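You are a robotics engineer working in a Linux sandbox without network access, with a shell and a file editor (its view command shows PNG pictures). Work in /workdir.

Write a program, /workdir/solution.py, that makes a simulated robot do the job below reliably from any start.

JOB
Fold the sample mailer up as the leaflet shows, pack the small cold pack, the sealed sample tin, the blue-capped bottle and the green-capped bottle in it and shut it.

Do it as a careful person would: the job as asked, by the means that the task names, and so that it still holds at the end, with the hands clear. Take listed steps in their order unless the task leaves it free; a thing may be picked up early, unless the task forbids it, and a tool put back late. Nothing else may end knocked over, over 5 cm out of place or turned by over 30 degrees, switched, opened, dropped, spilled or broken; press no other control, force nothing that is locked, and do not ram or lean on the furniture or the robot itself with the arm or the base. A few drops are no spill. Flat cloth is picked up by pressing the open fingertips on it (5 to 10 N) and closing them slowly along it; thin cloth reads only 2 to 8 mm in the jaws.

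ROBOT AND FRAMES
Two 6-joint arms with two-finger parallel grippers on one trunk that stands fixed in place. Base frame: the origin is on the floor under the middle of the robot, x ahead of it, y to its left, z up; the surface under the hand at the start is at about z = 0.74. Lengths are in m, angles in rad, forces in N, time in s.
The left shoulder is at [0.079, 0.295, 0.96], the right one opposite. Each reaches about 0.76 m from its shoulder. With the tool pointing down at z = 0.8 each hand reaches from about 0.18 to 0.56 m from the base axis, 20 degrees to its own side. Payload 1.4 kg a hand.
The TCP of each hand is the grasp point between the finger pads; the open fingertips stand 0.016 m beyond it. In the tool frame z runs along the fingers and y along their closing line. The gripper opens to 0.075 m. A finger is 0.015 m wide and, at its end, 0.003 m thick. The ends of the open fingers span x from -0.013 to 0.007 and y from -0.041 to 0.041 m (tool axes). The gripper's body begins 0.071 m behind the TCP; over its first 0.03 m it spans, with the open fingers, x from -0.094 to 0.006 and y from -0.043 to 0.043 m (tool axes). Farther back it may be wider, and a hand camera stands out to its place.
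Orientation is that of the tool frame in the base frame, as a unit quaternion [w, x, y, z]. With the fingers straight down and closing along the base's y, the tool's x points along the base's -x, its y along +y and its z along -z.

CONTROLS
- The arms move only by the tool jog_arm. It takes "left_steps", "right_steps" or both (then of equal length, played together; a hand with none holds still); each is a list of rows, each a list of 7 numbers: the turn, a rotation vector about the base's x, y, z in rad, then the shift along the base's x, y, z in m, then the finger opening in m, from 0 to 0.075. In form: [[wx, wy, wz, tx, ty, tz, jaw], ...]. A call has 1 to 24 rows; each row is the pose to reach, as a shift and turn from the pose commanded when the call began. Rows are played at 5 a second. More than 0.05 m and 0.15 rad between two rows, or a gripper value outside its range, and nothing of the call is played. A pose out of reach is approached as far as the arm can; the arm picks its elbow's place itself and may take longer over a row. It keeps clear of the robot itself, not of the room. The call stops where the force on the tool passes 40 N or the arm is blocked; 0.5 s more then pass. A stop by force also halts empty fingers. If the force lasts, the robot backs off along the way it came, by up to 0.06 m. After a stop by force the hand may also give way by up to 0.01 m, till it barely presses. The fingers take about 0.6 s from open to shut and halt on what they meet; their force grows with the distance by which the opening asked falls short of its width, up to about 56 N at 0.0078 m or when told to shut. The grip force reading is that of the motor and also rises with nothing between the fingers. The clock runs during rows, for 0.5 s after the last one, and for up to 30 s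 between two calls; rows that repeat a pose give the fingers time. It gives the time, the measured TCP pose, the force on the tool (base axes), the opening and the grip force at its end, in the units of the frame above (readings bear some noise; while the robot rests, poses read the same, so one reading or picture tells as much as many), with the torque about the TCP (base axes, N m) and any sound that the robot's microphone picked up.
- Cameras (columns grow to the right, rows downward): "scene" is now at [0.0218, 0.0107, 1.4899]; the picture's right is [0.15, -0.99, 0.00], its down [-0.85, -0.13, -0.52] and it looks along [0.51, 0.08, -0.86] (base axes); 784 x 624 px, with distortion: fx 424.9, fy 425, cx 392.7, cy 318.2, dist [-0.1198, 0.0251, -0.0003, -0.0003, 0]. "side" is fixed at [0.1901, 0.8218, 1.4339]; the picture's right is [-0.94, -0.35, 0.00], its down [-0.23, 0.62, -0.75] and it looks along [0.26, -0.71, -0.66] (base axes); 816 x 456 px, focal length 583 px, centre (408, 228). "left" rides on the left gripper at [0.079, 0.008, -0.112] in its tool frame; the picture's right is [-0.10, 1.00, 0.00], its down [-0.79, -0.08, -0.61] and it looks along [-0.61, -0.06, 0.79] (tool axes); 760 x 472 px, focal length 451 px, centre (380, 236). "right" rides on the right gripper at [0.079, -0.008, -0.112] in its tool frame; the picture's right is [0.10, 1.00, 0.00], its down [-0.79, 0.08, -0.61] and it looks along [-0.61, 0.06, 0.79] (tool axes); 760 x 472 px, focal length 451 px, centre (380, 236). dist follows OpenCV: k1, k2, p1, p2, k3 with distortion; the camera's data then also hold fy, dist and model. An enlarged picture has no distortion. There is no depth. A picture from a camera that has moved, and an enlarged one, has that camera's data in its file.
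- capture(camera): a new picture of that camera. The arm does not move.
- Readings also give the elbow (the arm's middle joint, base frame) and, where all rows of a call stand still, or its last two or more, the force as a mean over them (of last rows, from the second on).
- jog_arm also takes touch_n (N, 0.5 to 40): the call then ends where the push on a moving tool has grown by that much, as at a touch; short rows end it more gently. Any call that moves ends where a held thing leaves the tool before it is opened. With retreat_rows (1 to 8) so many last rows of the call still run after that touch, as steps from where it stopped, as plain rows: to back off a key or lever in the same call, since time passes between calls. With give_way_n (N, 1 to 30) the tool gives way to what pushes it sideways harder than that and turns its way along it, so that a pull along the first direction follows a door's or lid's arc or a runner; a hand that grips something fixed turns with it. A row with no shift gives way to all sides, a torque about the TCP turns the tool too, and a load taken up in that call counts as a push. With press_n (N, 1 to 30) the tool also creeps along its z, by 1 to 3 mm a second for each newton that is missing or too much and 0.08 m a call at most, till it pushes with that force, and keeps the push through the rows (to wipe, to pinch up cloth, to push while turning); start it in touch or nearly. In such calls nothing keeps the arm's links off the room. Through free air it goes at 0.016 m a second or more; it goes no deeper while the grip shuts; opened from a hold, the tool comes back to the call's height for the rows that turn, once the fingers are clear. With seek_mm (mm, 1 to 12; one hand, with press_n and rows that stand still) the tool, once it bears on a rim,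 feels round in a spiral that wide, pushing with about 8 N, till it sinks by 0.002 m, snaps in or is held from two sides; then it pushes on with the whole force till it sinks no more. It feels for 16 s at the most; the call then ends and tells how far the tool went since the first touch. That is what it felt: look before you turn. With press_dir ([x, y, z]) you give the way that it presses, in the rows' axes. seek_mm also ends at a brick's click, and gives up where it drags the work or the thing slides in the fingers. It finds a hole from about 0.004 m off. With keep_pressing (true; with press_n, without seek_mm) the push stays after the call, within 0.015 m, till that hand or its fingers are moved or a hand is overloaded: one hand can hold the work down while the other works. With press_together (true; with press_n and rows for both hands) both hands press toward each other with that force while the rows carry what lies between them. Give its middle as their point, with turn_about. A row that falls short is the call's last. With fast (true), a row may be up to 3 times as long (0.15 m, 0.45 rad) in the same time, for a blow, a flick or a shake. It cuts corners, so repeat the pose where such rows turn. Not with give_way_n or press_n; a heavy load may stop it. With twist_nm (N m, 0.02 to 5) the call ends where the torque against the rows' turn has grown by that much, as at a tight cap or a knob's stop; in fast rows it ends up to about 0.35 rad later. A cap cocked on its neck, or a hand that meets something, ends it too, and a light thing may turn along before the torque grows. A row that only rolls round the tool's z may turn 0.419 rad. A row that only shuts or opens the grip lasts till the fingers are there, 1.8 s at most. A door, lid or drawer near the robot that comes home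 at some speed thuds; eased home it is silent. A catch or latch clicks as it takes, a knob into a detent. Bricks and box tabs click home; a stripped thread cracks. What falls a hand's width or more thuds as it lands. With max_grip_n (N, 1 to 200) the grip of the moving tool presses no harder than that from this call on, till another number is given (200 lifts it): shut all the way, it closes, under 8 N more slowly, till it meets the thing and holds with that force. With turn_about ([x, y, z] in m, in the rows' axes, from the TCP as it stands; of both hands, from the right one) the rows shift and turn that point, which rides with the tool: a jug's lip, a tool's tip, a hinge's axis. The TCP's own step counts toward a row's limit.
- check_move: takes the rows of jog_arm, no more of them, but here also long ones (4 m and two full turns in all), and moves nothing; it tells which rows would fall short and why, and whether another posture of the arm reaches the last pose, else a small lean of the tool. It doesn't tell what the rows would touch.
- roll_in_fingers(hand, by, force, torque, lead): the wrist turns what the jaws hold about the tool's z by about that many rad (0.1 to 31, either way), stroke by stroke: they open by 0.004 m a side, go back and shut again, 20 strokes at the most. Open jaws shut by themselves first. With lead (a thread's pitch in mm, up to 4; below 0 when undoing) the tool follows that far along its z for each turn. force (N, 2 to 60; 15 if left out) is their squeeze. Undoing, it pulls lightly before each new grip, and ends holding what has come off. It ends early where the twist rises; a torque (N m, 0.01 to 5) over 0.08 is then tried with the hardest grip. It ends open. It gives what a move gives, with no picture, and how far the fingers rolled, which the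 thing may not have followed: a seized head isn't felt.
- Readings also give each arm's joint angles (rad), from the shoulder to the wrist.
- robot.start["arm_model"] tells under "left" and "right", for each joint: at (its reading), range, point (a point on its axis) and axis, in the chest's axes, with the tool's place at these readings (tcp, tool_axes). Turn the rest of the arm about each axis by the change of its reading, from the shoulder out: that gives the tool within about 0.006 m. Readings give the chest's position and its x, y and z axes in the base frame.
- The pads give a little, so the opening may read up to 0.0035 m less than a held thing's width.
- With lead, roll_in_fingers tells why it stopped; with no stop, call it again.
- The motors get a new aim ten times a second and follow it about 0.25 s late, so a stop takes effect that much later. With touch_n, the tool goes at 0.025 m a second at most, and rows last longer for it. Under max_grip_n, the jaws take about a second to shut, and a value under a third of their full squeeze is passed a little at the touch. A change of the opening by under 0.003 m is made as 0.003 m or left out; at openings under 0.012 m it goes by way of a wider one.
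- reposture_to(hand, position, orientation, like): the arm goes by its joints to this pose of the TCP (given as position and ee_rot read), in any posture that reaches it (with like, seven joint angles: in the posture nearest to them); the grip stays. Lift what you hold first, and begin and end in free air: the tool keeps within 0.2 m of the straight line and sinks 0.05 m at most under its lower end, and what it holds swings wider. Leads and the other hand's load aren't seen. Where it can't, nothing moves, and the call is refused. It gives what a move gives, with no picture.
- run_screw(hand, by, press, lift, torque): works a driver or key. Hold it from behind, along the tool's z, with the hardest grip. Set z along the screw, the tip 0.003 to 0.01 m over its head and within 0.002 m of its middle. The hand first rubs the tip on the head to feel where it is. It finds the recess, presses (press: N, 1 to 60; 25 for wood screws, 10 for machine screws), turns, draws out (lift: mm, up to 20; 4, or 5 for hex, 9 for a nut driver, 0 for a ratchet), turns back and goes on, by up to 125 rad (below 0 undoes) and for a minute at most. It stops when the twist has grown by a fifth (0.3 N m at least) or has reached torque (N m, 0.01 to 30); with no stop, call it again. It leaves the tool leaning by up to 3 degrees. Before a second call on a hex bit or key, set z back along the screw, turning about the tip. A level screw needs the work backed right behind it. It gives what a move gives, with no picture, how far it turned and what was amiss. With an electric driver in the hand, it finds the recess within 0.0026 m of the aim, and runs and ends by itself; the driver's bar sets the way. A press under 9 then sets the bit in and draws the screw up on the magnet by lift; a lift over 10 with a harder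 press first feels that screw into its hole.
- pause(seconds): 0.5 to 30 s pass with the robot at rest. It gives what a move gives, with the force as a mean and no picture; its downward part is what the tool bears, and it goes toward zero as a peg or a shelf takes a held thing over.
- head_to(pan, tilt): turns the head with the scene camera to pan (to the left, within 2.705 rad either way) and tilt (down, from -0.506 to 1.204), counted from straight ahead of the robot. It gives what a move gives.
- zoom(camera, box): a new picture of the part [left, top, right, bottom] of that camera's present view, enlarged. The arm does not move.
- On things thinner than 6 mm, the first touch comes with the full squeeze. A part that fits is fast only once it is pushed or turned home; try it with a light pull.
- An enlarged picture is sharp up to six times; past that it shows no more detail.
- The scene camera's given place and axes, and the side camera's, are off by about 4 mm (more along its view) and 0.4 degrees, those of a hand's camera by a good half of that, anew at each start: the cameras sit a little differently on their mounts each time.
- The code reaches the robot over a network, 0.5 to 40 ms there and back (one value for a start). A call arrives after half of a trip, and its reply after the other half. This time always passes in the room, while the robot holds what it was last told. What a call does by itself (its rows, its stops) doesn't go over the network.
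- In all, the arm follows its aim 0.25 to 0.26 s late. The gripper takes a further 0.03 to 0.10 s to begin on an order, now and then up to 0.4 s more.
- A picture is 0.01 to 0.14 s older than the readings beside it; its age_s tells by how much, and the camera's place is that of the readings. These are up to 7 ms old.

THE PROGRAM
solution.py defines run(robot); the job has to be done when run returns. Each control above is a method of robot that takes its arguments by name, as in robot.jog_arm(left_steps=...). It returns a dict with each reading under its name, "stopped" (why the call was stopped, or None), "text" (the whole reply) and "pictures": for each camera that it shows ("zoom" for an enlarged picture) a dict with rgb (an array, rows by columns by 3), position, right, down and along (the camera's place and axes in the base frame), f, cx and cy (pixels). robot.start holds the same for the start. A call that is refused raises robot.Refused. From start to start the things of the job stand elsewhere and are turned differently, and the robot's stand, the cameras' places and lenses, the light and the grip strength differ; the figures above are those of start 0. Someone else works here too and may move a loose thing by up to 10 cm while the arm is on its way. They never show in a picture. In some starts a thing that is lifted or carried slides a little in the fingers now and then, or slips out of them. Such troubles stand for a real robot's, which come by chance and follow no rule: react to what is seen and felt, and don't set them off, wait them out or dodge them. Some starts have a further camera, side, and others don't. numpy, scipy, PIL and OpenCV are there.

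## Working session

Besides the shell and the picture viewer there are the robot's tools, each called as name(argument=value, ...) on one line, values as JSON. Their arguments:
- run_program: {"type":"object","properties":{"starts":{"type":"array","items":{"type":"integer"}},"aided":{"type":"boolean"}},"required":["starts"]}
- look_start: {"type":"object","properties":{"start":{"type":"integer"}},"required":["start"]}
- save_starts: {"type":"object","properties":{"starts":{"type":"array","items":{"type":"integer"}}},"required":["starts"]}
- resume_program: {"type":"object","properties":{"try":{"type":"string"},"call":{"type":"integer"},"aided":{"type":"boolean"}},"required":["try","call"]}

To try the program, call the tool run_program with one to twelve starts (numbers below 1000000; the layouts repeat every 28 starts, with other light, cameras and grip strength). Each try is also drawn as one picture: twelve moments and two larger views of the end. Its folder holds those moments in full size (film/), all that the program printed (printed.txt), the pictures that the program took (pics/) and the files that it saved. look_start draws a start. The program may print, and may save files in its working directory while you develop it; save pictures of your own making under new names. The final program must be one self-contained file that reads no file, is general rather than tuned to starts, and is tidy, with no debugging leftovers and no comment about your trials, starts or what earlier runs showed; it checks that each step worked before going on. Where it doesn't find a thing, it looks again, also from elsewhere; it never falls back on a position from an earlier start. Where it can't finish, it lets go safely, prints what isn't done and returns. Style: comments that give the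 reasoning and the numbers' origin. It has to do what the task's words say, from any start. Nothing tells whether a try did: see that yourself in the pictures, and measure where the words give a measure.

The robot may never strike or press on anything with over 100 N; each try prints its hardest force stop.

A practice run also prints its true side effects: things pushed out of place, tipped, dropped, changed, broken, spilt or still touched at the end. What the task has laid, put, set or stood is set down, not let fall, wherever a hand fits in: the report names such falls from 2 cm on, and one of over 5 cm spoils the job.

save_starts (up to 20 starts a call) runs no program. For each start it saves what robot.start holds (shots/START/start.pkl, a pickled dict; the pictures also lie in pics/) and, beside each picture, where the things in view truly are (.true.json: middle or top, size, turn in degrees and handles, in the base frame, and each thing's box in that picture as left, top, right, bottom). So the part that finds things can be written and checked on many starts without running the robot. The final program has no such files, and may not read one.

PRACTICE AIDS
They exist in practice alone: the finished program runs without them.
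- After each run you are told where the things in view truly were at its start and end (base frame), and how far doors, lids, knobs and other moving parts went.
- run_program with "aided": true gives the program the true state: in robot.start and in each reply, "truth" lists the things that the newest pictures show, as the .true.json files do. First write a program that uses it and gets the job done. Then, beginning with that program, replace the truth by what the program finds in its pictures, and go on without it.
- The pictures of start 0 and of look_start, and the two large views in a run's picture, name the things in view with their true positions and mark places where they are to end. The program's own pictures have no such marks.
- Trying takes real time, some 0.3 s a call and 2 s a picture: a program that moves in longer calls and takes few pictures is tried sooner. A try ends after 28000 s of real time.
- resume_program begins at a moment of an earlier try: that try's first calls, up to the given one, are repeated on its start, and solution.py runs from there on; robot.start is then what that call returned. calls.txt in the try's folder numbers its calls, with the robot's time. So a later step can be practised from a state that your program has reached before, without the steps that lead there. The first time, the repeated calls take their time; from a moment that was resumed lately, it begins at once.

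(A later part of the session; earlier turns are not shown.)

```bash
cd /workdir; cat dev/see.py dev/model.py
```

```text
# ---------------------------------------------------------------------------------------------------------- pictures

# The hues of the things, as (log red/green, log blue/green) less that of the table's green mat: taking the mat for
# the reference removes the camera's colour cast and the shadows.
HUES = {'card': (0.29, -0.22), 'white': (0.13, 0.045), 'cyan': (-0.62, 0.35), 'blue': (-0.35, 0.63),
        'green': (-0.62, -0.41)}
# A map of all that the arms can reach of the table, and what a cell may show in place of the mat.
CELL = 0.0025
GRID = np.dstack(np.meshgrid(np.arange(0.16, 0.9, CELL), np.arange(-0.64, 0.64, CELL), indexing='ij'))
MAT, PAPER, BROWN, FLOOR = 0, 1, -1, 2


class View:
    """A picture with its camera; c is the camera's place, R its axes (right, down, along)."""

    def __init__(self, pic):
        self.rgb = pic['rgb']
        self.c = np.array(pic['position'], float)
        self.R = orthonormal(np.array([pic['right'], pic['down'], pic['along']], float).T)
        self.f = np.array([pic['f'], pic.get('fy', pic['f'])])
        self.centre = np.array([pic['cx'], pic['cy']])
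        self.dist = np.array(pic['dist'] if pic.get('dist') is not None else [0.0] * 5)

    def project(self, P, c=None, R=None):
        d = (np.asarray(P) - (self.c if c is None else c)) @ (self.R if R is None else R)
        u = d[..., :2] / np.maximum(d[..., 2:], 1e-3)
        if self.dist.any():
            # The tangential terms are worth under 0.2 px and are left out.
            r = np.minimum((u * u).sum(-1, keepdims=True), 2.5)
            u = u * (1 + r * (self.dist[0] + r * (self.dist[1] + r * self.dist[4])))
        return u * self.f + self.centre

    @staticmethod
    def sample(image, uv, border=0):
        uv = (uv - 0.5).astype(np.float32)
        return cv2.remap(image, uv[..., 0], uv[..., 1], cv2.INTER_LINEAR, borderValue=border)


class Picture(View):
    """A view without distortion, with maps (0 to 1) of where it shows the mat and each of the hues."""

    def __init__(self, pic):
        super().__init__(pic)
        f = cv2.GaussianBlur(self.rgb.astype(np.float32), (0, 0), 0.8) + 3
        red, green, blue = f.transpose(2, 0, 1)
        # The mat is the greenest of the large surfaces; its red is 0.88 of its green.
        tint = (2 * green - red - blue) * (np.abs(red / green - 0.88) < 0.16)
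        tone = np.log(f / np.median(f[tint >= min(0.7 * np.percentile(tint, 96), tint.max())], 0))
        self.light = tone[..., 1]
        hue = tone[..., ::2] - self.light[..., None]
        self.blue = hue[..., 1] - hue[..., 0]
        strength, angle = np.hypot(hue[..., 0], hue[..., 1]), np.arctan2(hue[..., 1], hue[..., 0])
        # What is less than half as bright as the mat is no shadow on it but a black part of the robot.
        self.maps = {'mat': np.clip(2.5 - strength / 0.035, 0, 1) * np.clip((self.light + 0.85) / 0.2, 0, 1)}
        for name, (a, b) in HUES.items():
            # A pixel counts half at about half the hue's strength (an edge pixel) or this many degrees off it.
            half, spread = {'card': (0.18, 28), 'white': (0.07, 45)}.get(name, (0.25, 20))
            off = np.degrees(np.abs((angle - np.arctan2(b, a) + np.pi) % (2 * np.pi) - np.pi))
            share = np.clip(strength / half - 0.5, 0, 1) * np.clip(3.5 - 3 * off / spread, 0, 1)
            self.maps[name] = share.astype(np.float32)
        self.maps['white'] *= np.clip((self.light + 0.6) / 0.2, 0, 1) * (strength < 0.3)

    def from_above(self, image, z):
        """An image of this view's size, laid on the grid as if it showed a level plane at the height z."""
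        return self.sample(image, self.project(np.dstack([GRID, np.full(GRID.shape[:2], z)])))

    def behind(self, backdrop):
        """For each pixel, what the backdrop holds where its ray meets the table's plane."""
        v, u = np.indices(self.light.shape, np.float32)
        rays = np.dstack([(u - self.centre[0]) / self.f[0], (v - self.centre[1]) / self.f[1], np.ones_like(u)])
        rays = rays @ self.R.T
        hits = self.c[:2] + rays[..., :2] * (TABLE - self.c[2]) / np.minimum(rays[..., 2:], -1e-3)
        cells = cell_of(hits).clip(-1, 1000).astype(np.float32)
        return cv2.remap(backdrop, cells[..., 1], cells[..., 0], cv2.INTER_NEAREST, borderValue=BROWN)

    def card_evidence(self, backdrop):
        """1 where the picture shows card, -1 where it shows the backdrop, 0 where an arm may hide either."""
        behind, card = self.behind(backdrop), self.maps['card']
        on_table = card * (behind != BROWN) - self.maps['mat'] - self.maps['white'] * (behind == PAPER)
        return np.where(behind == FLOOR, 2 * card - 1, on_table)

    def cover(self, evidence, solids):
        """The sum of the evidence under the outlines of these convex solids, and their mask."""
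        mask = np.zeros(evidence.shape, np.uint8)
        for corners in solids:
            uv = np.round(16 * (self.project(corners) - 0.5).clip(-900, 1800)).astype(np.int32)
            cv2.fillConvexPoly(mask, cv2.convexHull(uv), 1, shift=4)
        return cv2.mean(evidence, mask)[0] * cv2.countNonZero(mask), mask


def cell_of(points):
    return (points[..., :2] - GRID[0, 0]) / CELL


def paint(mask, polygons, yaw, cell, value=1):
    """Fill polygons (mm), turned by yaw, around a cell of the grid."""
    for polygon in polygons:
        P = np.array(polygon, float) @ rz(yaw)[:2, :2].T / 1000 / CELL + cell
        cv2.fillPoly(mask, [np.round(16 * P[:, ::-1]).astype(np.int32)], value, shift=4)
    return mask


def stencil(polygons, yaw, size):
    return paint(np.zeros((size, size), np.uint8), polygons, yaw, size // 2).astype(np.float32)


def mean_under(image, mask):
    return cv2.filter2D(image, -1, mask / mask.sum(), borderType=cv2.BORDER_CONSTANT)


def clearance(free):
    """For each cell of the grid, its distance from the nearest cell that is not free."""
    return cv2.distanceTransform(free.astype(np.uint8), cv2.DIST_L2, 5) * CELL


def find_table(picture):
    """The x of the table's front edge, and the y of its right and left edges."""
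    mat = picture.from_above(picture.maps['mat'] * (picture.light > -0.3), TABLE) > 0.5
    x, y = GRID[mat.sum(1) * CELL > 0.2, 0, 0], GRID[0, mat.sum(0) * CELL > 0.1, 1]
    if len(x) == 0 or len(y) == 0:
        raise Failed('the table was not found')
    return x.min(), (y.min(), y.max())


def find_backdrop(picture, box, edge, sides):
    """On the grid, what shows behind the job: the mat, the floor, the leaflet's paper, or something brown."""
    white, card = (picture.from_above(picture.maps[hue], TABLE) > 0.5 for hue in ('white', 'card'))
    x, y = GRID[..., 0], GRID[..., 1]
    # Nearer than x = 0.205 the robot's own stand hides the floor.
    floor = (x > 0.205) & ((x < edge + 0.005) | (y < sides[0] + 0.005) | (y > sides[1] - 0.005))
    backdrop = np.where(floor, FLOOR, MAT).astype(np.float32)
    # The leaflet is the only white thing over 0.25 m wide on the table, which is 0.6 m deep.
    beyond = x >= edge + 0.59
    paper = white & (x > edge + 0.2) & ~beyond & (y > sides[0] + 0.03) & (y < sides[1] - 0.03)
    _, labels, stats, _ = cv2.connectedComponentsWithStats(paper.astype(np.uint8))
    for k, (_, _, width, _, _) in enumerate(stats):
        if k and width * CELL > 0.25:
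            cv2.fillConvexPoly(backdrop, cv2.convexHull(cv2.findNonZero((labels == k).astype(np.uint8))), PAPER)
    # Brown over 2 cm away from the blank (the leaflet's drawings, its stand) says nothing about the mailer's outline.
    blank = paint(np.zeros(white.shape, np.uint8), BLANK, box.yaw, cell_of(box.origin))
    clutter = card & (cv2.dilate(blank, np.ones((17, 17))) == 0)
    backdrop[(cv2.dilate(clutter.astype(np.uint8), np.ones((5, 5))) > 0) | beyond] = BROWN
    return backdrop


# ------------------------------------------------------------------------------------------------ the things to pack

class Shape:
    """How a thing looks in one posture, and where it was last seen; its x runs along it, toward a bottle's cap.

    size: length, width, height; parts: (hue, outline, heights of its bottom and top); all in mm.
    """

    def __init__(self, size, parts):
        self.parts = parts
        length, self.width, self.height = np.array(size) / 1000
        self.round = length == self.width
        self.centre, self.yaw, self.score = None, 0, 0

    def solids(self, x, y, yaw, faces=slice(2)):
        return [np.array([(*p, z) for p in outline for z in heights[faces]]) @ rz(yaw).T / 1000 + [x, y, TABLE]
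                for _, outline, heights in self.parts]

    def find(self, picture, backdrop, others):
        """Search the table, away from the others, for a patch of the thing's hues and size with none around it."""
        on_mat = picture.behind(backdrop) == MAT
        tops = [picture.from_above(picture.maps[hue] * on_mat, TABLE + 0.8 * self.height) for hue, _, _ in self.parts]
        own = np.clip(sum(tops), 0, 1)
        # Nearer than x = 0.22 or off the mat, white is the robot's own arm.
        allowed = np.all([GRID[..., 0] > 0.22, backdrop != FLOOR]
                         + [np.linalg.norm(GRID - other[:2], axis=-1) > 0.025 for other in others], 0)
        best = 0, None
        for yaw in range(0, 1 if self.round else 180 * len(self.parts), 15):
            masks = [stencil([outline], yaw, 61) for _, outline, _ in self.parts]
            ring = cv2.dilate(sum(masks), np.ones((17, 17))) - cv2.dilate(sum(masks), np.ones((11, 11)))
            shares = [mean_under(top, mask) for top, mask in zip(tops, masks)]
            score = (np.prod(shares, 0).clip(0) ** (1 / len(shares)) - 2 * mean_under(own, ring)) * allowed
            if score.max() > best[0]:
                best = score.max(), [*GRID.reshape(-1, 2)[score.argmax()], yaw]
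        print('  score', getattr(self, 'name', 'on edge'), round(float(best[0]), 2))  #dev
        # A bottle's label takes up part of its white, so less is asked of it.
        return best[0] > (0.4 if len(self.parts) > 1 else 0.6) and self.fit(picture, on_mat, [best[1]])

    def fit(self, picture, within, poses):
        """Move the outline from the best of these poses on to its hues within a mask; gives whether it is there.

        Mat or card count against it only under its top: its sides are shaded, and take on the mat's colour.
        """
        own = np.clip(sum(picture.maps[hue] for hue, _, _ in self.parts), 0, 1) * within
        other = (picture.maps['mat'] + picture.maps['card']) * within

        def score(v):
            return picture.cover(own, self.solids(*v))[0] - picture.cover(other, self.solids(*v, slice(1, 2)))[0]
        self.score, pose = climb(score, max(poses, key=score), [0.003, 0.003, 0 if self.round else 6], 4)
        area = picture.cover(own, self.solids(*pose))[1].sum()
        print('  fill', getattr(self, 'name', 'on edge'), round(self.score / max(area, 1), 2))  #dev
        if self.score <= 0.2 * area:
            return False
        self.centre, self.yaw = np.array([*pose[:2], TABLE]), pose[2]
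        return True


class Item(Shape):
    """A thing to pack, lying flat; on_edge is its shape if it can also come to stand on its edge.

    berth: the y in the mailer at which it is lowered, the y at which it is set down, and how much higher the
    fingers stay there to clear its neighbour (in mm).
    """

    def __init__(self, name, size, parts, berth, on_edge=None):
        super().__init__(size, parts)
        self.name, self.berth, self.on_edge = name, berth, on_edge
        self.grip_z = 0.45 * self.height    # the fingertips go just below the middle
        self.source = None                  # the pose at which it was last taken
        self.balked = []                    # the grasps in which the arm has been stopped
        self.packed_at = None               # where it lies in the mailer

    def find(self, picture, backdrop, others):
        if super().find(picture, backdrop, others):
            return True
        seen = self.on_edge and self.on_edge.find(picture, backdrop, others)
        if seen:
            self.centre, self.yaw = self.on_edge.centre, self.on_edge.yaw
        return seen

    def stands(self, picture, within):
        """Whether, after a fit to the same picture from near by, it fits clearly better on its edge."""
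        poses = [(*self.centre[:2] + shift, yaw) for yaw in range(0, 180, 20)
                 for shift in itertools.product((-0.012, 0, 0.012), repeat=2)]
        return self.on_edge and self.on_edge.fit(picture, within, poses) and self.on_edge.score > 1.15 * self.score


def things_to_pack():
    """In the order of the job. They lie in one row on the floor: bottle, cold pack, tin, bottle.

    The row is 162 mm long, which leaves the lid's wings 13 mm at each side wall. A thing is lowered with a finger's
    room beside it and then moved up to its neighbour; the finger between tin and cold pack shifts the pack by 5 mm.
    """
    def bottle(hue):
        return [('white', rectangle(-37, 22, 12.5), (1, 25)), (hue, rectangle(22, 37, 9.5), (3.5, 22.5))]
    # The tin's metal mirrors the mat, except where it faces up: on its edge, that is a band 38 mm long.
    return [Item('cold pack', (85, 50, 18), [('cyan', rectangle(-42, 42, 24.5), (1, 17))], (-24, -24, 0),
                 Shape((85, 18, 50), [('cyan', rectangle(-42, 42, 8.5), (1, 49))])),
            Item('sample tin', (50, 50, 22), [('white', circle(24), (20, 22))], (35, 29, 0),
                 Shape((50, 22, 50), [('white', rectangle(-19, 19, 11), (8, 45))])),
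            Item('blue-capped bottle', (74, 26, 26), bottle('blue'), (-73, -68, 6)),
            Item('green-capped bottle', (74, 26, 26), bottle('green'), (73, 68, 10))]


# -------------------------------------------------------------------------------------------------------- the mailer

def mirrored(half):
    return half + [(x, -y) for x, y in half[::-1] if y]


def cutting_pattern():
    """For each panel: its parent, a point of its crease, the direction away from that, and its outline.

    The figures (mm, on the flat blank) are measured on enlarged pictures of the blank.
    """
    panels = {
        'base': (None, None, None, mirrored([(-54, 103.3), (54, 103.3)])),
        'front wall': ('base', (-54, 0), (-1, 0), mirrored(
            [(-108.3, 0), (-109.8, 5.6), (-113.8, 9.6), (-119.3, 11.2), (-119.3, 100.2), (-54, 100.2)])),
        'back wall': ('base', (54, 0), (1, 0), mirrored([(54, 100.2), (118.6, 100.2)])),
        'lid': ('back wall', (118.6, 0), (1, 0), mirrored([(118.6, 91.6), (223, 91.6)])),
        'flap': ('lid', (223, 0), (1, 0), mirrored(
            [(223, 87.7), (262, 87.7), (270, 86.2), (277.6, 81.4), (282.4, 74.2), (284, 65.8)]))}
    for side, s in SIDE.items():
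        for part, parent, outline in (
                ('front ear', 'front wall', [(-57.5, 100.2), (-117.1, 100.2), (-116, 124.8), (-101.6, 150),
                                             (-60.5, 150)]),
                ('back ear', 'back wall', [(57.5, 100.2), (117.1, 100.2), (116, 124.8), (101.6, 150), (60.5, 150)]),
                ('outer wall', 'base', [(-55.6, 103.3), (-55.6, 168.2), (55.6, 168.2), (55.6, 103.3)]),
                ('wall top', side + ' outer wall', [(-52, 168.2), (-52, 175.1), (52, 175.1), (52, 168.2)]),
                ('inner wall', side + ' wall top', [(-51.6, 175.1), (-47.8, 238), (47.8, 238), (51.6, 175.1)]),
                ('wing', 'lid', [(121.3, 91.6), (124.3, 103), (128.3, 112), (134.2, 120.8), (142.2, 129.8),
                                 (153, 139), (166.6, 148.3), (198.3, 148.3), (218.8, 91.6)])):
            panels[f'{side} {part}'] = parent, (0, s * outline[0][1]), (0, s), [(x, s * y) for x, y in outline]
    return panels


def rim(outline):
    """Pairs of points, a short way apart, every 4 mm along the edges of both faces of a panel."""
    corners = np.array(outline, float)
    return np.array([(*(a + (t + dt) * unit(b - a)), z) for a, b in zip(corners, np.roll(corners, -1, 0))
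                     for t in np.arange(2, np.linalg.norm(b - a), 4) for z in (0, 3) for dt in (0, 0.1)])


PANELS = cutting_pattern()
BLANK = [panel[3] for panel in PANELS.values()]
SLABS = {name: np.array([(*p, z) for p in panel[3] for z in (0, 3)]) for name, panel in PANELS.items()}
RIMS = {name: rim(panel[3]) for name, panel in PANELS.items()}
# The blue frame that is printed on the lid's outside, and lines 3.5 mm inside and outside of it.
FRAMES = [rim(rectangle(129 - d, 215.7 + d, 80.3 + d))[::4] for d in (-3.5, 0, 3.5)]


def panel_frames(angles):
    """For each panel (R, t): a point p of the flat blank lies at R p + t in the mailer's frame."""
    frames = {'base': (np.eye(3), np.zeros(3))}
    for name, (parent, point, away, _) in PANELS.items():
        if parent:
            R, t = frames[parent]
            pivot = np.array([*point, 1.5])
            Q = R @ rot(np.radians(angles[name]) * np.array([away[1], -away[0], 0.0]))
            frames[name] = Q, R @ pivot + t - Q @ pivot
    return frames


class Mailer:
    """Where the mailer is and how far each crease is bent (0 is flat, 90 as in the finished box)."""

    def __init__(self):
        self.origin, self.yaw = np.array([0.0, 0.0, TABLE]), 0.0
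        self.angles = dict.fromkeys(list(PANELS)[1:], 0.0)
        self.loose = []     # the panels that any touch may bend; each look measures them anew

    @property
    def R(self):
        return rz(self.yaw)

    def at(self, *point):
        """A point of the mailer's frame, in the base frame."""
        return self.origin + self.R @ point / 1000

    def local(self, p):
        return self.R.T @ (p - self.origin) * 1000

    def on(self, panel, point, **angles):
        """Where a point of the flat blank is, now or at other angles, and how its panel is turned."""
        R, t = panel_frames({**self.angles, **angles})[panel]
        return self.at(*(R @ point + t)), self.R @ R

    def lies_at(self, origin, yaw, within, degrees):
        return np.linalg.norm(self.origin - origin) < within and abs(self.yaw - yaw) < degrees

    def solids(self, shapes=SLABS):
        turn = self.R.T / 1000
        return [self.origin + (shapes[name] @ R.T + t) @ turn for name, (R, t) in panel_frames(self.angles).items()]

    def find_flat(self, picture):
        """Search the table for the flat blank; gives how well it fits (1 if all under its outline is card)."""
        card = picture.from_above(picture.maps['card'] - picture.maps['mat'], TABLE + BOARD)
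        best = -1
        # The yaws lie around 90 degrees, which the blank is turned to first. Beyond x = 0.65 no hand could work.
        for yaw in range(-90, 270, 6):
            score = mean_under(card, stencil(BLANK, yaw, 241)) * (GRID[..., 0] < 0.65)
            if score.max() > best:
                best, self.origin, self.yaw = score.max(), np.r_[GRID.reshape(-1, 2)[score.argmax()], TABLE], yaw
        return best

    def fit(self, picture, evidence, panels):
        """Move the model, and bend these panels, till its outline is the card's; gives the share of it that fits."""
        start = np.array([*self.origin[:2] * 1000, self.yaw, *(self.angles[p] for p in panels)])

        def put(v, shapes):
            self.origin, self.yaw = np.array([v[0] / 1000, v[1] / 1000, TABLE]), v[2]
            self.angles.update(zip(panels, v[3:]))
            return self.solids(shapes)

        def overlap(v):
            # A degree away from the expected angle costs 10 pixels.
            return picture.cover(evidence, put(v, SLABS))[0] - 10 * np.abs(v - start)[3:].sum()

        # Coarsely, by the area that overlaps: first the place, then each panel over its range, then all together.
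        v = climb(overlap, start, [16, 16, 6] + [0] * len(panels), 2)[1]
        for k in (k for k, panel in enumerate(panels, 3) if panel.endswith('outer wall')):
            # A side's three panels move together: flat, bent in, sprung back from a roll, or rolled in.
            folds = itertools.product(range(0, 91, 15), ((0, 0), (55, 10), (50, 55), (87, 93)))
            v = max([v] + [np.r_[v[:k], outer, fold, v[k + 3:]] for outer, fold in folds], key=overlap)
            start[k:k + 3] = v[k:k + 3]
        for axis, panel in zip(np.eye(len(v))[3:], panels):
            # From one place a panel has the same outline at two angles; only ears and lid are ever bent backward.
            least = -70 if panel.endswith('ear') else -32 if panel == 'lid' else -6
            options = [v + d * axis for d in range(-140, 141, 10) if least < v @ axis + d < 125]
            v = max(options, key=overlap, default=v)
        v = climb(overlap, v, [8, 8, 3] + [8] * len(panels), 2)[1]

        # Finely, by robust least squares on the edges, which are sought ever nearer (r pixels) to the outline.
        prior = np.r_[0.001, 0.001, 0.001, [0.01] * len(panels)]
        for r in (30, 30, 20, 20, 12, 12, 8, 5):
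            mask = cv2.morphologyEx(picture.cover(evidence, put(v, SLABS))[1], cv2.MORPH_CLOSE, np.ones((7, 7)))
            ends = picture.project(np.concatenate(put(v, RIMS))).reshape(-1, 2, 2)
            uv, n = ends[:, 0], unit((ends[:, 1] - ends[:, 0]) @ [[0, 1], [-1, 0]] + 1e-9)
            inside = picture.sample(mask.astype(np.float32), along(uv, n, [-1.5, 1.5]))
            n *= np.sign(inside[:, :1] - inside[:, 1:])
            outermost = np.abs(inside[:, 0] - inside[:, 1]) > 0.9
            # Along each normal the edge is where the evidence summed from inside has one clear peak.
            s = np.arange(-r, r + 1.0)
            sums = picture.sample(evidence, along(uv, n, s)).cumsum(1)
            peak = sums > sums.max(1, keepdims=True) - 0.6
            ok = outermost & (sums.max(1) > np.maximum(sums[:, 0], sums[:, -1]) + 1.5) & (peak.sum(1) < 7)
            y = ((peak * (s + 0.5)).sum(1) / peak.sum(1))[ok]
            J = np.stack([((picture.project(np.concatenate(put(v + d, RIMS))[::2]) - uv) * n).sum(1)[ok] / 0.01
                          for d in 0.01 * np.eye(len(v))], 1)
            w = np.ones(len(y))
            for _ in range(6):
                H = J.T @ (J * w[:, None]) + np.diag(prior)
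                x = np.linalg.solve(H, J.T @ (w * y) + prior * (start - v))
                w = 1 / (1 + ((y - J @ x) / (r / 3)) ** 2) ** 2
            v = v + x * min(1, 15 / np.abs(x).max(initial=1e-9))
        # An angle that the outline hardly shows stays as expected.
        put(np.where(np.sqrt(np.diag(np.linalg.inv(H))) < 2.5, v, start), SLABS)
        shown = outermost & (picture.sample(np.abs(evidence), along(uv, n, [-4, 4])).min(1) > 0.5)
        return (np.abs(y) < 3)[shown[ok]].sum() / max(shown.sum(), 1)

    def printed_angle(self, picture):
        """The lid's angle by the blue frame that is printed on it, or None if that is not seen."""
        def contrast(lid):
            R, t = panel_frames({**self.angles, 'lid': lid})['lid']
            lines = [picture.project(self.origin + (P @ R.T + t) @ self.R.T / 1000) for P in FRAMES]
            inner, line, outer = (picture.sample(picture.blue, uv[None]).mean() for uv in lines)
            return line - max(inner, outer)
        lid = max(range(35, 97), key=contrast)
        print('  frame', lid, round(float(contrast(lid)), 2), round(float(contrast(91)), 2))  #dev
        # The print is bluer than the card by 0.8; a quarter of that is well above the pictures' grain.
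        return lid if contrast(lid) > 0.2 else None


def along(uv, normals, offsets):
    """For each pixel, the points at these offsets along its normal."""
    return uv[:, None] + np.asarray(offsets)[:, None] * normals[:, None]
```

```bash
cd /workdir; cat dev/blank.py | head -5; sed -n 1,420p dev/job.py
```

```text
# ------------------------------------------------------------------------------ the flat blank as a calibration target

# The left half of the blank's cut edges, with the card on their right, and the two slots for the side wall's tabs.


# ----------------------------------------------------------------------------------------------------------- the job

PARK = np.array([0.3, 0.48, 0.96])      # where the left hand waits, out of the head's view of the mailer
# The poses from which a hand looks at the blank: x, y, z from its middle, and the leans out and back and the roll.
# They span the poses that the folding needs.
SIGHTS = [(-0.03, 0.12, 0.10, 0, 15, 20), (-0.04, 0.06, 0.07, 35, 10, 0), (0, 0.12, 0.07, 40, 0, 60),
          (0.02, 0.04, 0.08, 10, 35, 40), (-0.07, 0, 0.07, 0, 0, -20), (-0.06, 0.1, 0.07, 0, 30, 90),
          (0.02, 0.1, 0.06, 20, 40, -10)]
# How far a grasping hand leans back: as it fits into the mailer, and as it only serves to fetch a thing.
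PACKING_LEANS, FETCHING_LEANS = (28, 22, 14), (6, -2, -10, -18, 38, 46, 54)
# A fingertip drags the blank by the middle of a panel; under the large base, the table's friction would win.
DRAG_POINTS = np.array([(x, s * y, 2) for x, y in ((0, 135), (87, 122), (-87, 122), (175, 115), (175, 45), (250, 55),
                                                   (-87, 55), (87, 55)) for s in (1, -1)])
# The blank's balance point and, after it, the corners that stand out most.
EXTREMES = np.array([(55, 0, 2)] + [(x, s * y, 2) for x, y in ((284, 70), (198, 148), (48, 238), (-48, 238),
                                                               (-117, 135)) for s in (1, -1)])
# The front and back walls are pushed up along this y: the front wall has a notch in its middle.
WALL_Y = -30


def crease_force(angle, rest, r):
    """The force that holds a wall at this angle from r mm off its crease, if it would stay at rest by itself.

    A crease of that length takes 5 N mm a degree; it springs back by 13 degrees and 0.35 of its bend at the most.
    """
    return np.clip(angle - rest, 0, 13 + 0.35 * angle) * 5 / r


class Job:
    def __init__(self, robot):
        self.rig, self.box, self.items = Rig(robot), Mailer(), things_to_pack()
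        self.head, self.head_shift, self.head_turn = None, np.zeros(3), np.eye(3)
        self.edge = self.sides = self.leaflet = self.backdrop = None    # the table and what stands on it
        self.across = self.home = None      # where the mailer lies for its first two walls, and for all the rest
        self.holder = self.held = None      # the arm that holds the front wall, and how the mailer lies in it

    def steps(self):
        left, right = self.rig.arms
        return [('find the blank', self.survey),
                ('calibrate the left arm', partial(self.calibrate, left)),
                ('calibrate the right arm', partial(self.calibrate, right)),
                ('make room', self.make_room),
                ('turn the blank', self.turn_blank),
                ('keep the room clear', self.make_room),
                ('lift the edges', self.lift_edges),
                ('raise the back wall', self.back_wall),
                ('raise the front wall', self.front_wall),
                ('set the mailer square', self.square_up),
                ('fold the right back ear', partial(self.ear, right, 'back')),
                ('fold the right front ear', partial(self.ear, right, 'front')),
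                ('fold the left back ear', partial(self.ear, left, 'back')),
                ('fold the left front ear', partial(self.ear, left, 'front')),
                ('lock the side walls', self.side_walls),
                *((f'pack the {item.name}', partial(self.pack, item)) for item in self.items),
                ('bend the flap', self.flap),
                ('bend the left wing', partial(self.wing, left)),
                ('bend the right wing', partial(self.wing, right)),
                ('shut the lid', self.shut)]

    # ------------------------------------------------------------------------------------------ doing and checking

    def repeat(self, done, go, tries, panels=()):
        """Have a go, look (at these panels too), and so on till done; gives whether it is."""
        for _ in range(tries):
            if done():
                return True
            try:
                go()
            except Stopped:
                print('RETREAT')  #dev
                self.retreat()
            self.look(*panels)
        return done()

    def until(self, done, go, complaint, tries=5, panels=()):
        if not self.repeat(done, go, tries, panels):
            raise Failed(complaint)

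    def park(self, *arms):
        arms = arms or self.rig.arms
        for arm in arms:
            arm.bias[:] = 0
        self.rig.move({arm: [(PARK * [1, arm.side, 1], DOWN)] for arm in arms}, speed=0.22)
        for arm in arms:
            if arm.unsure:
                self.rig.reposture(arm)

    def retreat(self):
        """From wherever the hands are: let go safely, and park."""
        self.holder = None
        for arm in self.rig.arms:
            for _ in range(3):
                with suppress(Stopped):
                    self.withdraw(arm)
                    break

    def withdraw(self, arm):
        rig, load = self.rig, arm.load
        arm.bias[:], arm.load = 0, None
        if isinstance(load, Item) and arm.holds(load):
            # What is still in the fingers goes back to where it came from: up, out past the lid's wing, and down.
            arm.load, (x, y, _) = load, arm.pose()[0]
            aside = arm.side * max(arm.side * y, 0.2)
            rig.move({arm: [(np.array([x, y, TABLE + 0.12]),), (np.array([x, aside, TABLE + 0.12]),)]})
            self.set_down(arm, load, *load.source)
        p, Q = arm.pose()
        if abs(p[1]) < 0.42 or p[2] < 0.9:
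            # The opened fingers are drawn out along their length, and leave above the standing lid's reach.
            rig.go(arm, p, Q, np.clip(arm.width + 0.015, 0.02, 0.075), hold=2, max_grip_n=200)
            out = p - 0.08 * Q[:, 2]
            x, z = np.clip(out[0], 0.3, 0.38), TABLE + 0.26
            rig.move({arm: [(out,), (np.array([x, out[1], z]), lean(arm, 0, 35)), (np.array([x, 0.4 * arm.side, z]),)]},
                     speed=0.1)
        self.park(arm)

    # ----------------------------------------------------------------------------------------------------- looking

    def picture(self, points):
        """An enlarged picture from the head of the part of its view that holds these points."""
        uv, size = self.head.project(points), np.array(self.head.rgb.shape[1::-1])
        half = min(((np.ptp(uv, axis=0) + 40) / size).max(), 1) * size / 2
        middle = np.clip((uv.min(0) + uv.max(0)) / 2, half, size - half)
        picture = Picture(self.rig.zoom(np.r_[middle - half, middle + half].round().astype(int).tolist()))
        picture.c, picture.R = picture.c + self.head_shift, self.head_turn @ picture.R
        return picture

    def hand_picture(self, arm):
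        """A picture from the hand, with the camera's calibrated pose, and the camera's mount."""
        # A picture is older than its readings, so the hand rests first.
        self.rig.pause(0.5)
        picture = Picture(self.rig.capture(arm.name))
        mount = arm.mount(picture)
        picture.c, picture.R = arm.camera(mount, arm.q)
        return picture, mount

    def look(self, *panels):
        """Fit the mailer's place, and the angles of these panels and the loose ones, to a new picture."""
        box = self.box
        panels = list(dict.fromkeys(box.loose + list(panels)))
        origin, yaw, angles, fits = box.origin, box.yaw, box.angles, []
        # The mailer may have been moved by 10 cm: if it doesn't fit where it was left, it is sought to each side.
        for shift in ((0, 0, 0), (0.06, 0, 0), (-0.06, 0, 0), (0, 0.06, 0), (0, -0.06, 0)):
            box.origin, box.yaw, box.angles = origin + shift, yaw, dict(angles)
            for _ in range(3):
                before = box.origin
                picture = self.picture(np.concatenate(box.solids()))
                share = box.fit(picture, picture.card_evidence(self.backdrop), panels)
                # If it has gone farther than this, part of it may have been outside the picture.
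                if np.linalg.norm(box.origin - before) < 0.03:
                    break
            fits.append((share, box.origin, box.yaw, box.angles, picture))
            if share > 0.6:
                break
        share, box.origin, box.yaw, box.angles, picture = max(fits, key=lambda fit: fit[0])
        self.share = share  #dev
        if share < 0.35:
            raise Failed('the mailer is not seen any more')
        return picture

    def survey(self):
        """Find the blank, the table's edges and the leaflet, and choose where to work."""
        rig, box = self.rig, self.box
        self.park()
        corners = np.array([(x, y, TABLE) for x in (0.2, 0.85) for y in (-0.58, 0.58)])
        for pan, tilt in ((0.0, 1.0), (0.3, 1.1), (-0.3, 0.9)):
            rig.call('head_to', pan=pan, tilt=tilt)
            self.head = View(rig.capture('scene'))
            picture = self.picture(corners)
            if box.find_flat(picture) > 0.6:
                break
        else:
            raise Failed('the flat mailer was not found')
        self.backdrop = find_backdrop(picture, box, *find_table(picture))
        # The blank's known shape and height tell how the head's camera sits on its mount.
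        picture = self.look()
        c, R = locate_camera(picture, box, (6, 4, 3, 3))[:2]
        self.head_shift, self.head_turn = c - picture.c, R @ picture.R.T
        picture = self.picture(corners)
        self.edge, self.sides = find_table(picture)
        self.backdrop = find_backdrop(picture, box, self.edge, self.sides)
        self.leaflet = GRID[self.backdrop == PAPER][:, 0].min(initial=0.9)
        # The base stays on the table, and as near as it can to x = 0.41, where the hands can lean every way.
        self.across = np.array([max(0.38, self.edge + 0.06), -0.01, TABLE])
        self.home = np.array([np.clip(self.edge + 0.08, 0.43, 0.46), 0, TABLE])
        print('head', self.head_shift * 1000, 'table', self.edge, self.sides, self.leaflet)  #dev

    def calibrate(self, arm):
        """The hand camera looks at the flat blank from several sides, which tells where the hand truly is."""
        rig, box, s = self.rig, self.box, arm.side
        seen_at = [box.origin, box.yaw]

        def go():
            seen_at[:] = box.origin, box.yaw
            arm.sights, arm.cal = [], 0 * arm.cal
            x, y, _ = box.at(60, 0, 0)
            middle = np.array([np.clip(x - 0.06, 0.34, 0.44), 0.5 * y, TABLE])
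            for x, y, z, out, back, yaw in SIGHTS:
                rig.go(arm, middle + [x, y * s, z], rx(-s * out) @ ry(-back) @ rz(-s * yaw) @ DOWN, 0, speed=0.2)
                picture, mount = self.hand_picture(arm)
                # 60 px are the 6 degrees and few mm by which the uncalibrated hand may be off.
                c, R, weight, fits = locate_camera(picture, box, (60, 40, 25, 12, 6, 4, 3))
                if fits:
                    arm.sights.append((arm.q, mount, c, R, weight))
                    arm.calibrate()
            self.park(arm)
        # The sights only count if nobody has moved the blank meanwhile.
        self.until(lambda: len(arm.sights) >= 4 and box.lies_at(*seen_at, 0.004, 1.5), go,
                   f'the {arm.name} hand camera does not see the blank')

    def views(self):
        """Pictures of the table: from the head, then from the hands for what an arm or the lid may hide."""
        yield self.picture(np.array([(x, y, TABLE) for x in (self.edge, 0.8) for y in self.sides]))
        for (y, z, back), arm in itertools.product(((0.48, 0.96, 0), (0.3, 0.92, -12)), self.rig.arms):
            self.rig.go(arm, np.array([0.3, y * arm.side, z]), lean(arm, 0, back))
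            picture = self.hand_picture(arm)[0]
            self.park(arm)
            yield picture

    def find_items(self, items):
        def others(item):
            return [other.centre for other in self.items if other is not item and other.centre is not None]
        # The bottles come first: their caps tell them from the tin, which is as white as they are.
        missing = items[::-1]
        for picture in self.views():
            missing = [item for item in missing if not item.find(picture, self.backdrop, others(item))]
            if not missing:
                return
        raise Failed(f'the {missing[0].name} was not found')

    # ------------------------------------------------------------------------------------- taking and setting down

    def hand_for(self, item):
        return self.rig.left if item.centre[1] >= 0 else self.rig.right

    def plan_grasp(self, arm, item, leans):
        """The handiest grasp across the thing that the arm reaches (position, rotation, lean), or None."""
        p = item.centre + item.grip_z * UP
        bearing = arm.bearing(p)
        card = cKDTree(np.concatenate(self.box.solids(RIMS))[::4])
        options = []
        # The jaws square up a thing that lies askew between them: a bottle by 40 degrees, a wide thing by 20.
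        most = 40 if item.width < 0.03 else 20
        for flip, askew in itertools.product((0, 180), range(-most, most + 1, 10)):
            turn = askew if item.round else (item.yaw + flip + askew - bearing + 180) % 360 - 180
            # The wrist rolls by 118 degrees either way.
            for back, out in itertools.product(leans if abs(turn) < 112 else (), (0, -8 * np.sign(turn))):
                Q = rz(bearing + turn) @ rx(out) @ ry(-back) @ DOWN
                cost = abs(askew) / 10 + abs(back - PACKING_LEANS[0]) / 10 + abs(out) / 5 + abs(turn) / 60
                # Last come a grasp within 15 degrees of one that the arm has been stopped in, and one that brings
                # the hand's bulk within 4 cm of the standing lid.
                bulk = p + np.r_[BULK[:, :3], BULK[:, :3] + HOVER] @ Q.T
                faults = sum(np.linalg.norm(Q - bad) < 0.35 for bad in item.balked) + (card.query(bulk)[0].min() < 0.04)
                options.append((cost + 10 * faults, Q, back))
        options.sort(key=lambda option: option[0])
        return next(((p, Q, back) for _, Q, back in options if arm.can_grasp(p, Q)), None)

    def tip_over(self, arm, shape):
        """Nudge a thing that stands on its edge, 8 mm below its top, toward the side with more room."""
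        across, top = rz(shape.yaw)[:, 1], shape.centre + (shape.height - 0.008) * UP
        across *= np.sign(across @ (self.home - shape.centre))
        Q = rz(arm.bearing(top)) @ ry(-np.interp(arm.distance(top), [0.3, 0.55], [5, 30])) @ DOWN
        self.rig.move({arm: [(top + 0.05 * UP, Q, 0), (top + 0.05 * UP - 0.04 * across,), (top - 0.04 * across,)]})
        self.rig.move({arm: [(top + 0.025 * across,), (top + 0.025 * across + 0.03 * UP,)]}, speed=0.03)

    def pick(self, item):
        """Take the thing up; the hand camera has the last word on where it is. Gives the arm and its lean."""
        rig, arm, leans = self.rig, self.hand_for(item), PACKING_LEANS + FETCHING_LEANS
        plan = self.plan_grasp(arm, item, leans)
        if not plan:
            raise Failed(f'the {item.name} is out of reach')
        try:
            for _ in range(4):
                p, Q, _ = plan
                hover, expected = p + Q @ HOVER + 0.012 * UP, item.centre
                rig.move({arm: [(hover + 0.04 * UP, Q, 0.075), (hover,)]})
                picture = self.hand_picture(arm)[0]
                on_mat = picture.behind(self.backdrop) == MAT
                seen = item.fit(picture, on_mat, [(*item.centre[:2], item.yaw)])
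                if item.stands(picture, on_mat):
                    self.tip_over(arm, item.on_edge)
                    raise Stopped(f'the {item.name} stood on its edge')
                plan = seen and self.plan_grasp(arm, item, leans)
                print('  found', item.name, (item.centre - expected) * 1000, round(item.yaw), plan and (round(np.degrees(np.arctan2(-plan[1][0, 1], plan[1][1, 1]))), plan[2]))  #dev
                if not plan or np.linalg.norm(item.centre - expected) <= 0.02:
                    break
            if plan:
                p, Q, back = plan
                rig.move({arm: [(p + 0.05 * UP, Q), (p + 0.028 * UP,)]})
                rig.settle(arm, within=0.003)
                rig.go(arm, p, speed=0.03)
                rig.settle(arm)
        except Stopped:
            item.balked.append(Q)
            raise
        if not plan:
            raise Stopped(f'the {item.name} is not where it was')
        rig.grip(arm, 8, force=20)
        print('  picked', arm.width, (arm.pose()[0] - p) * 1000)  #dev
        if not arm.holds(item):
            raise Stopped(f'the {item.name} was missed')
        arm.load, item.source = item, (p, Q)
        rig.go(arm, p + 0.04 * UP)
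        return arm, back

    def set_down(self, arm, item, p, Q):
        rig = self.rig
        rig.move({arm: [(p + 0.04 * UP, Q), (p + 0.012 * UP,)]})
        rig.settle(arm, within=0.003)
        rig.go(arm, p + 0.001 * UP, speed=0.015, hold=1)
        arm.load, item.centre = None, p - item.grip_z * UP
        rig.go(arm, jaw=min(item.width + 0.02, 0.075), hold=3)
        rig.go(arm, p + 0.07 * UP)

    def room(self):
        """For each cell of the grid, its distance from all that the mailer and the low hands will sweep."""
        box, shares = self.box, np.linspace(0, 1, 16)
        sides = [panel[3] for name, panel in PANELS.items() if name.endswith(('outer wall', 'inner wall'))]
        swept = [(BLANK, box.origin + t * (self.across - box.origin), box.yaw + t * (90 - box.yaw)) for t in shares]
        swept += [(sides, self.across + t * (self.home - self.across), 90 - 90 * t) for t in shares]
        # The lanes of the hands that go under the front wall and the flap, and later under the side walls.
        swept += [([rectangle(-245, 400, 65)], self.across + [0.075, 0, 0], 90),
                  ([rectangle(-360, 360, 62)], self.home + [0.025, 0, 0], 90)]
        free = np.ones(GRID.shape[:2], np.uint8)
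        for polygons, origin, yaw in swept:
            paint(free, polygons, yaw, cell_of(origin), 0)
        return clearance(free)

    def set_aside(self, arm, item, back):
        """Put the held thing down at the nearest place that is out of the way and easy to take it from again."""
        x, y, reach = GRID[..., 0], GRID[..., 1], arm.distance(GRID)
        margins = [self.room() - 0.06, clearance(~np.isin(self.backdrop, (PAPER, BROWN))) - 0.1,
                   # Where room is short, the table's edges are the last margins to give way.
                   3 * np.min([x - self.edge - 0.05, y - self.sides[0] - 0.04, self.sides[1] - 0.04 - y], 0),
                   # A hand that leans back reaches farther out and less far in.
                   reach - 0.2 - 0.004 * back, 0.47 + 0.0035 * min(back, 22) - reach,
                   x - 0.335, 0.5 - np.abs(y), arm.side * y]
        margins += [np.linalg.norm(GRID - each.centre[:2], axis=-1) - 0.09 for each in self.items if each is not item]
        score = np.minimum(np.min(margins, 0), 0.005) - 0.02 * np.linalg.norm(GRID - item.centre[:2], axis=-1)
        for k in np.argsort(-score.ravel())[:3000:15]:
            p = np.r_[GRID.reshape(-1, 2)[k], TABLE + item.grip_z]
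            now, later = (rz(arm.bearing(p)) @ ry(-a) @ DOWN for a in (back, 14 if p[0] < 0.4 else 30))
            if arm.can_grasp(p, now) and arm.can_grasp(p, later):
                print('aside', item.name, p, np.min(margins, 0).ravel()[k].round(3))  #dev
                self.set_down(arm, item, p, now)
                return
        raise Failed(f'there is no place for the {item.name}')

    def make_room(self):
        """What lies in the way, or where no grasp that fits into the mailer reaches it, is set aside."""
        awkward, put_at = [], {}

        def done():
            self.find_items(self.items)
            room = self.room()
            awkward.clear()
            for item in sorted(self.items, key=lambda item: -abs(item.centre[1])):
                cells = cell_of(np.concatenate(item.solids(*item.centre[:2], item.yaw)))
                rows, columns = np.clip(cells, 0, np.array(room.shape) - 1).astype(int).T
                clear = room[rows, columns].min() > 0.01 and self.plan_grasp(self.hand_for(item), item, PACKING_LEANS)
                # What still lies where it was put has the best place there is.
                if not clear and np.linalg.norm(item.centre - put_at.get(item, 0)) > 0.025:
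                    awkward.append(item)
            return not awkward

        def go():
            item = awkward[0]
            arm, back = self.pick(item)
            self.set_aside(arm, item, back)
            put_at[item] = item.centre
            self.park(arm)
        self.until(done, go, 'there is no room to fold the mailer', 12)

    # ---------------------------------------------------------------------------------------------- the flat blank

    def turn_blank(self):
        """The lid goes to the left: the front and back walls then fold along y, with a hand on either side."""
        box = self.box

        def go():
            # The soft arms fall short of a turn by some degrees, so they are aimed beyond it.
            self.drag(self.across, 90 + 4 * np.sign(90 - box.yaw))
            self.park()
        self.look()
        for within, degrees, tries in ((0.02, 5, 8), (0.03, 10, 4)):
            if self.repeat(partial(box.lies_at, self.across, 90, within, degrees), go, tries):
                return
        raise Failed('the blank could not be turned')

    def plan_drag(self, origin, yaw):
        """For as much of the way as one drag can go: each arm's fingertip track, and the blank's pose at its end.

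        One point of the blank goes straight to its goal while the blank turns about it. A fingertip that pushes
        away from the robot lifts off, as the wrist is soft, so the tracks with the least of that are preferred.
        """
        box, best = self.box, (0, None, None)
        for share, lead in itertools.product((1, 0.8, 0.6, 0.45, 0.3, 0.2), DRAG_POINTS):
            first, last = box.at(*lead), origin + rz(yaw) @ lead / 1000
            yaws = np.linspace(box.yaw, box.yaw + share * (yaw - box.yaw), 7)
            leads = np.linspace(first, first + share * (last - first), 7)
            origins = [p - rz(a) @ lead / 1000 for p, a in zip(leads, yaws)]
            tracks, extremes = (np.array([p + points @ rz(a).T / 1000 for p, a in zip(origins, yaws)])
                                for points in (DRAG_POINTS, EXTREMES))
            # The blank neither tips over the table's edge nor touches the leaflet.
            balance, farthest = extremes[:, 0, 0], extremes[..., 0].max(1)
            if (balance.min() < min(balance[0], self.edge + 0.04) - 0.001
                    or farthest.max() > max(farthest[0], self.leaflet - 0.01) + 0.001):
                continue
            # Each fingertip stays over the table and within its reach, and the hands stay 13 cm apart.
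            x, y = tracks[..., 0], tracks[..., 1]
            left, right = ((x.min(0) > max(self.edge + 0.015, 0.26)) & (arm.distance(tracks).max(0) < 0.58)
                           & ((arm.side * y).min(0) > -0.1) for arm in self.rig.arms)
            apart = (y[:, :, None] - y[:, None] - 0.2 * np.abs(x[:, :, None] - x[:, None])).min(0)
            away = np.maximum(np.diff(x, axis=0), 0).sum(0)
            score = 1 + 0.3 * share + np.minimum(apart, 0.22) - 2 * np.maximum(away, away[:, None])
            score *= left[:, None] & right & (apart > 0.13)
            if score.max() > best[0]:
                pair = np.unravel_index(score.argmax(), score.shape)
                best = score.max(), dict(zip(self.rig.arms, (tracks[:, i] for i in pair))), (origins[-1], yaws[-1])
```

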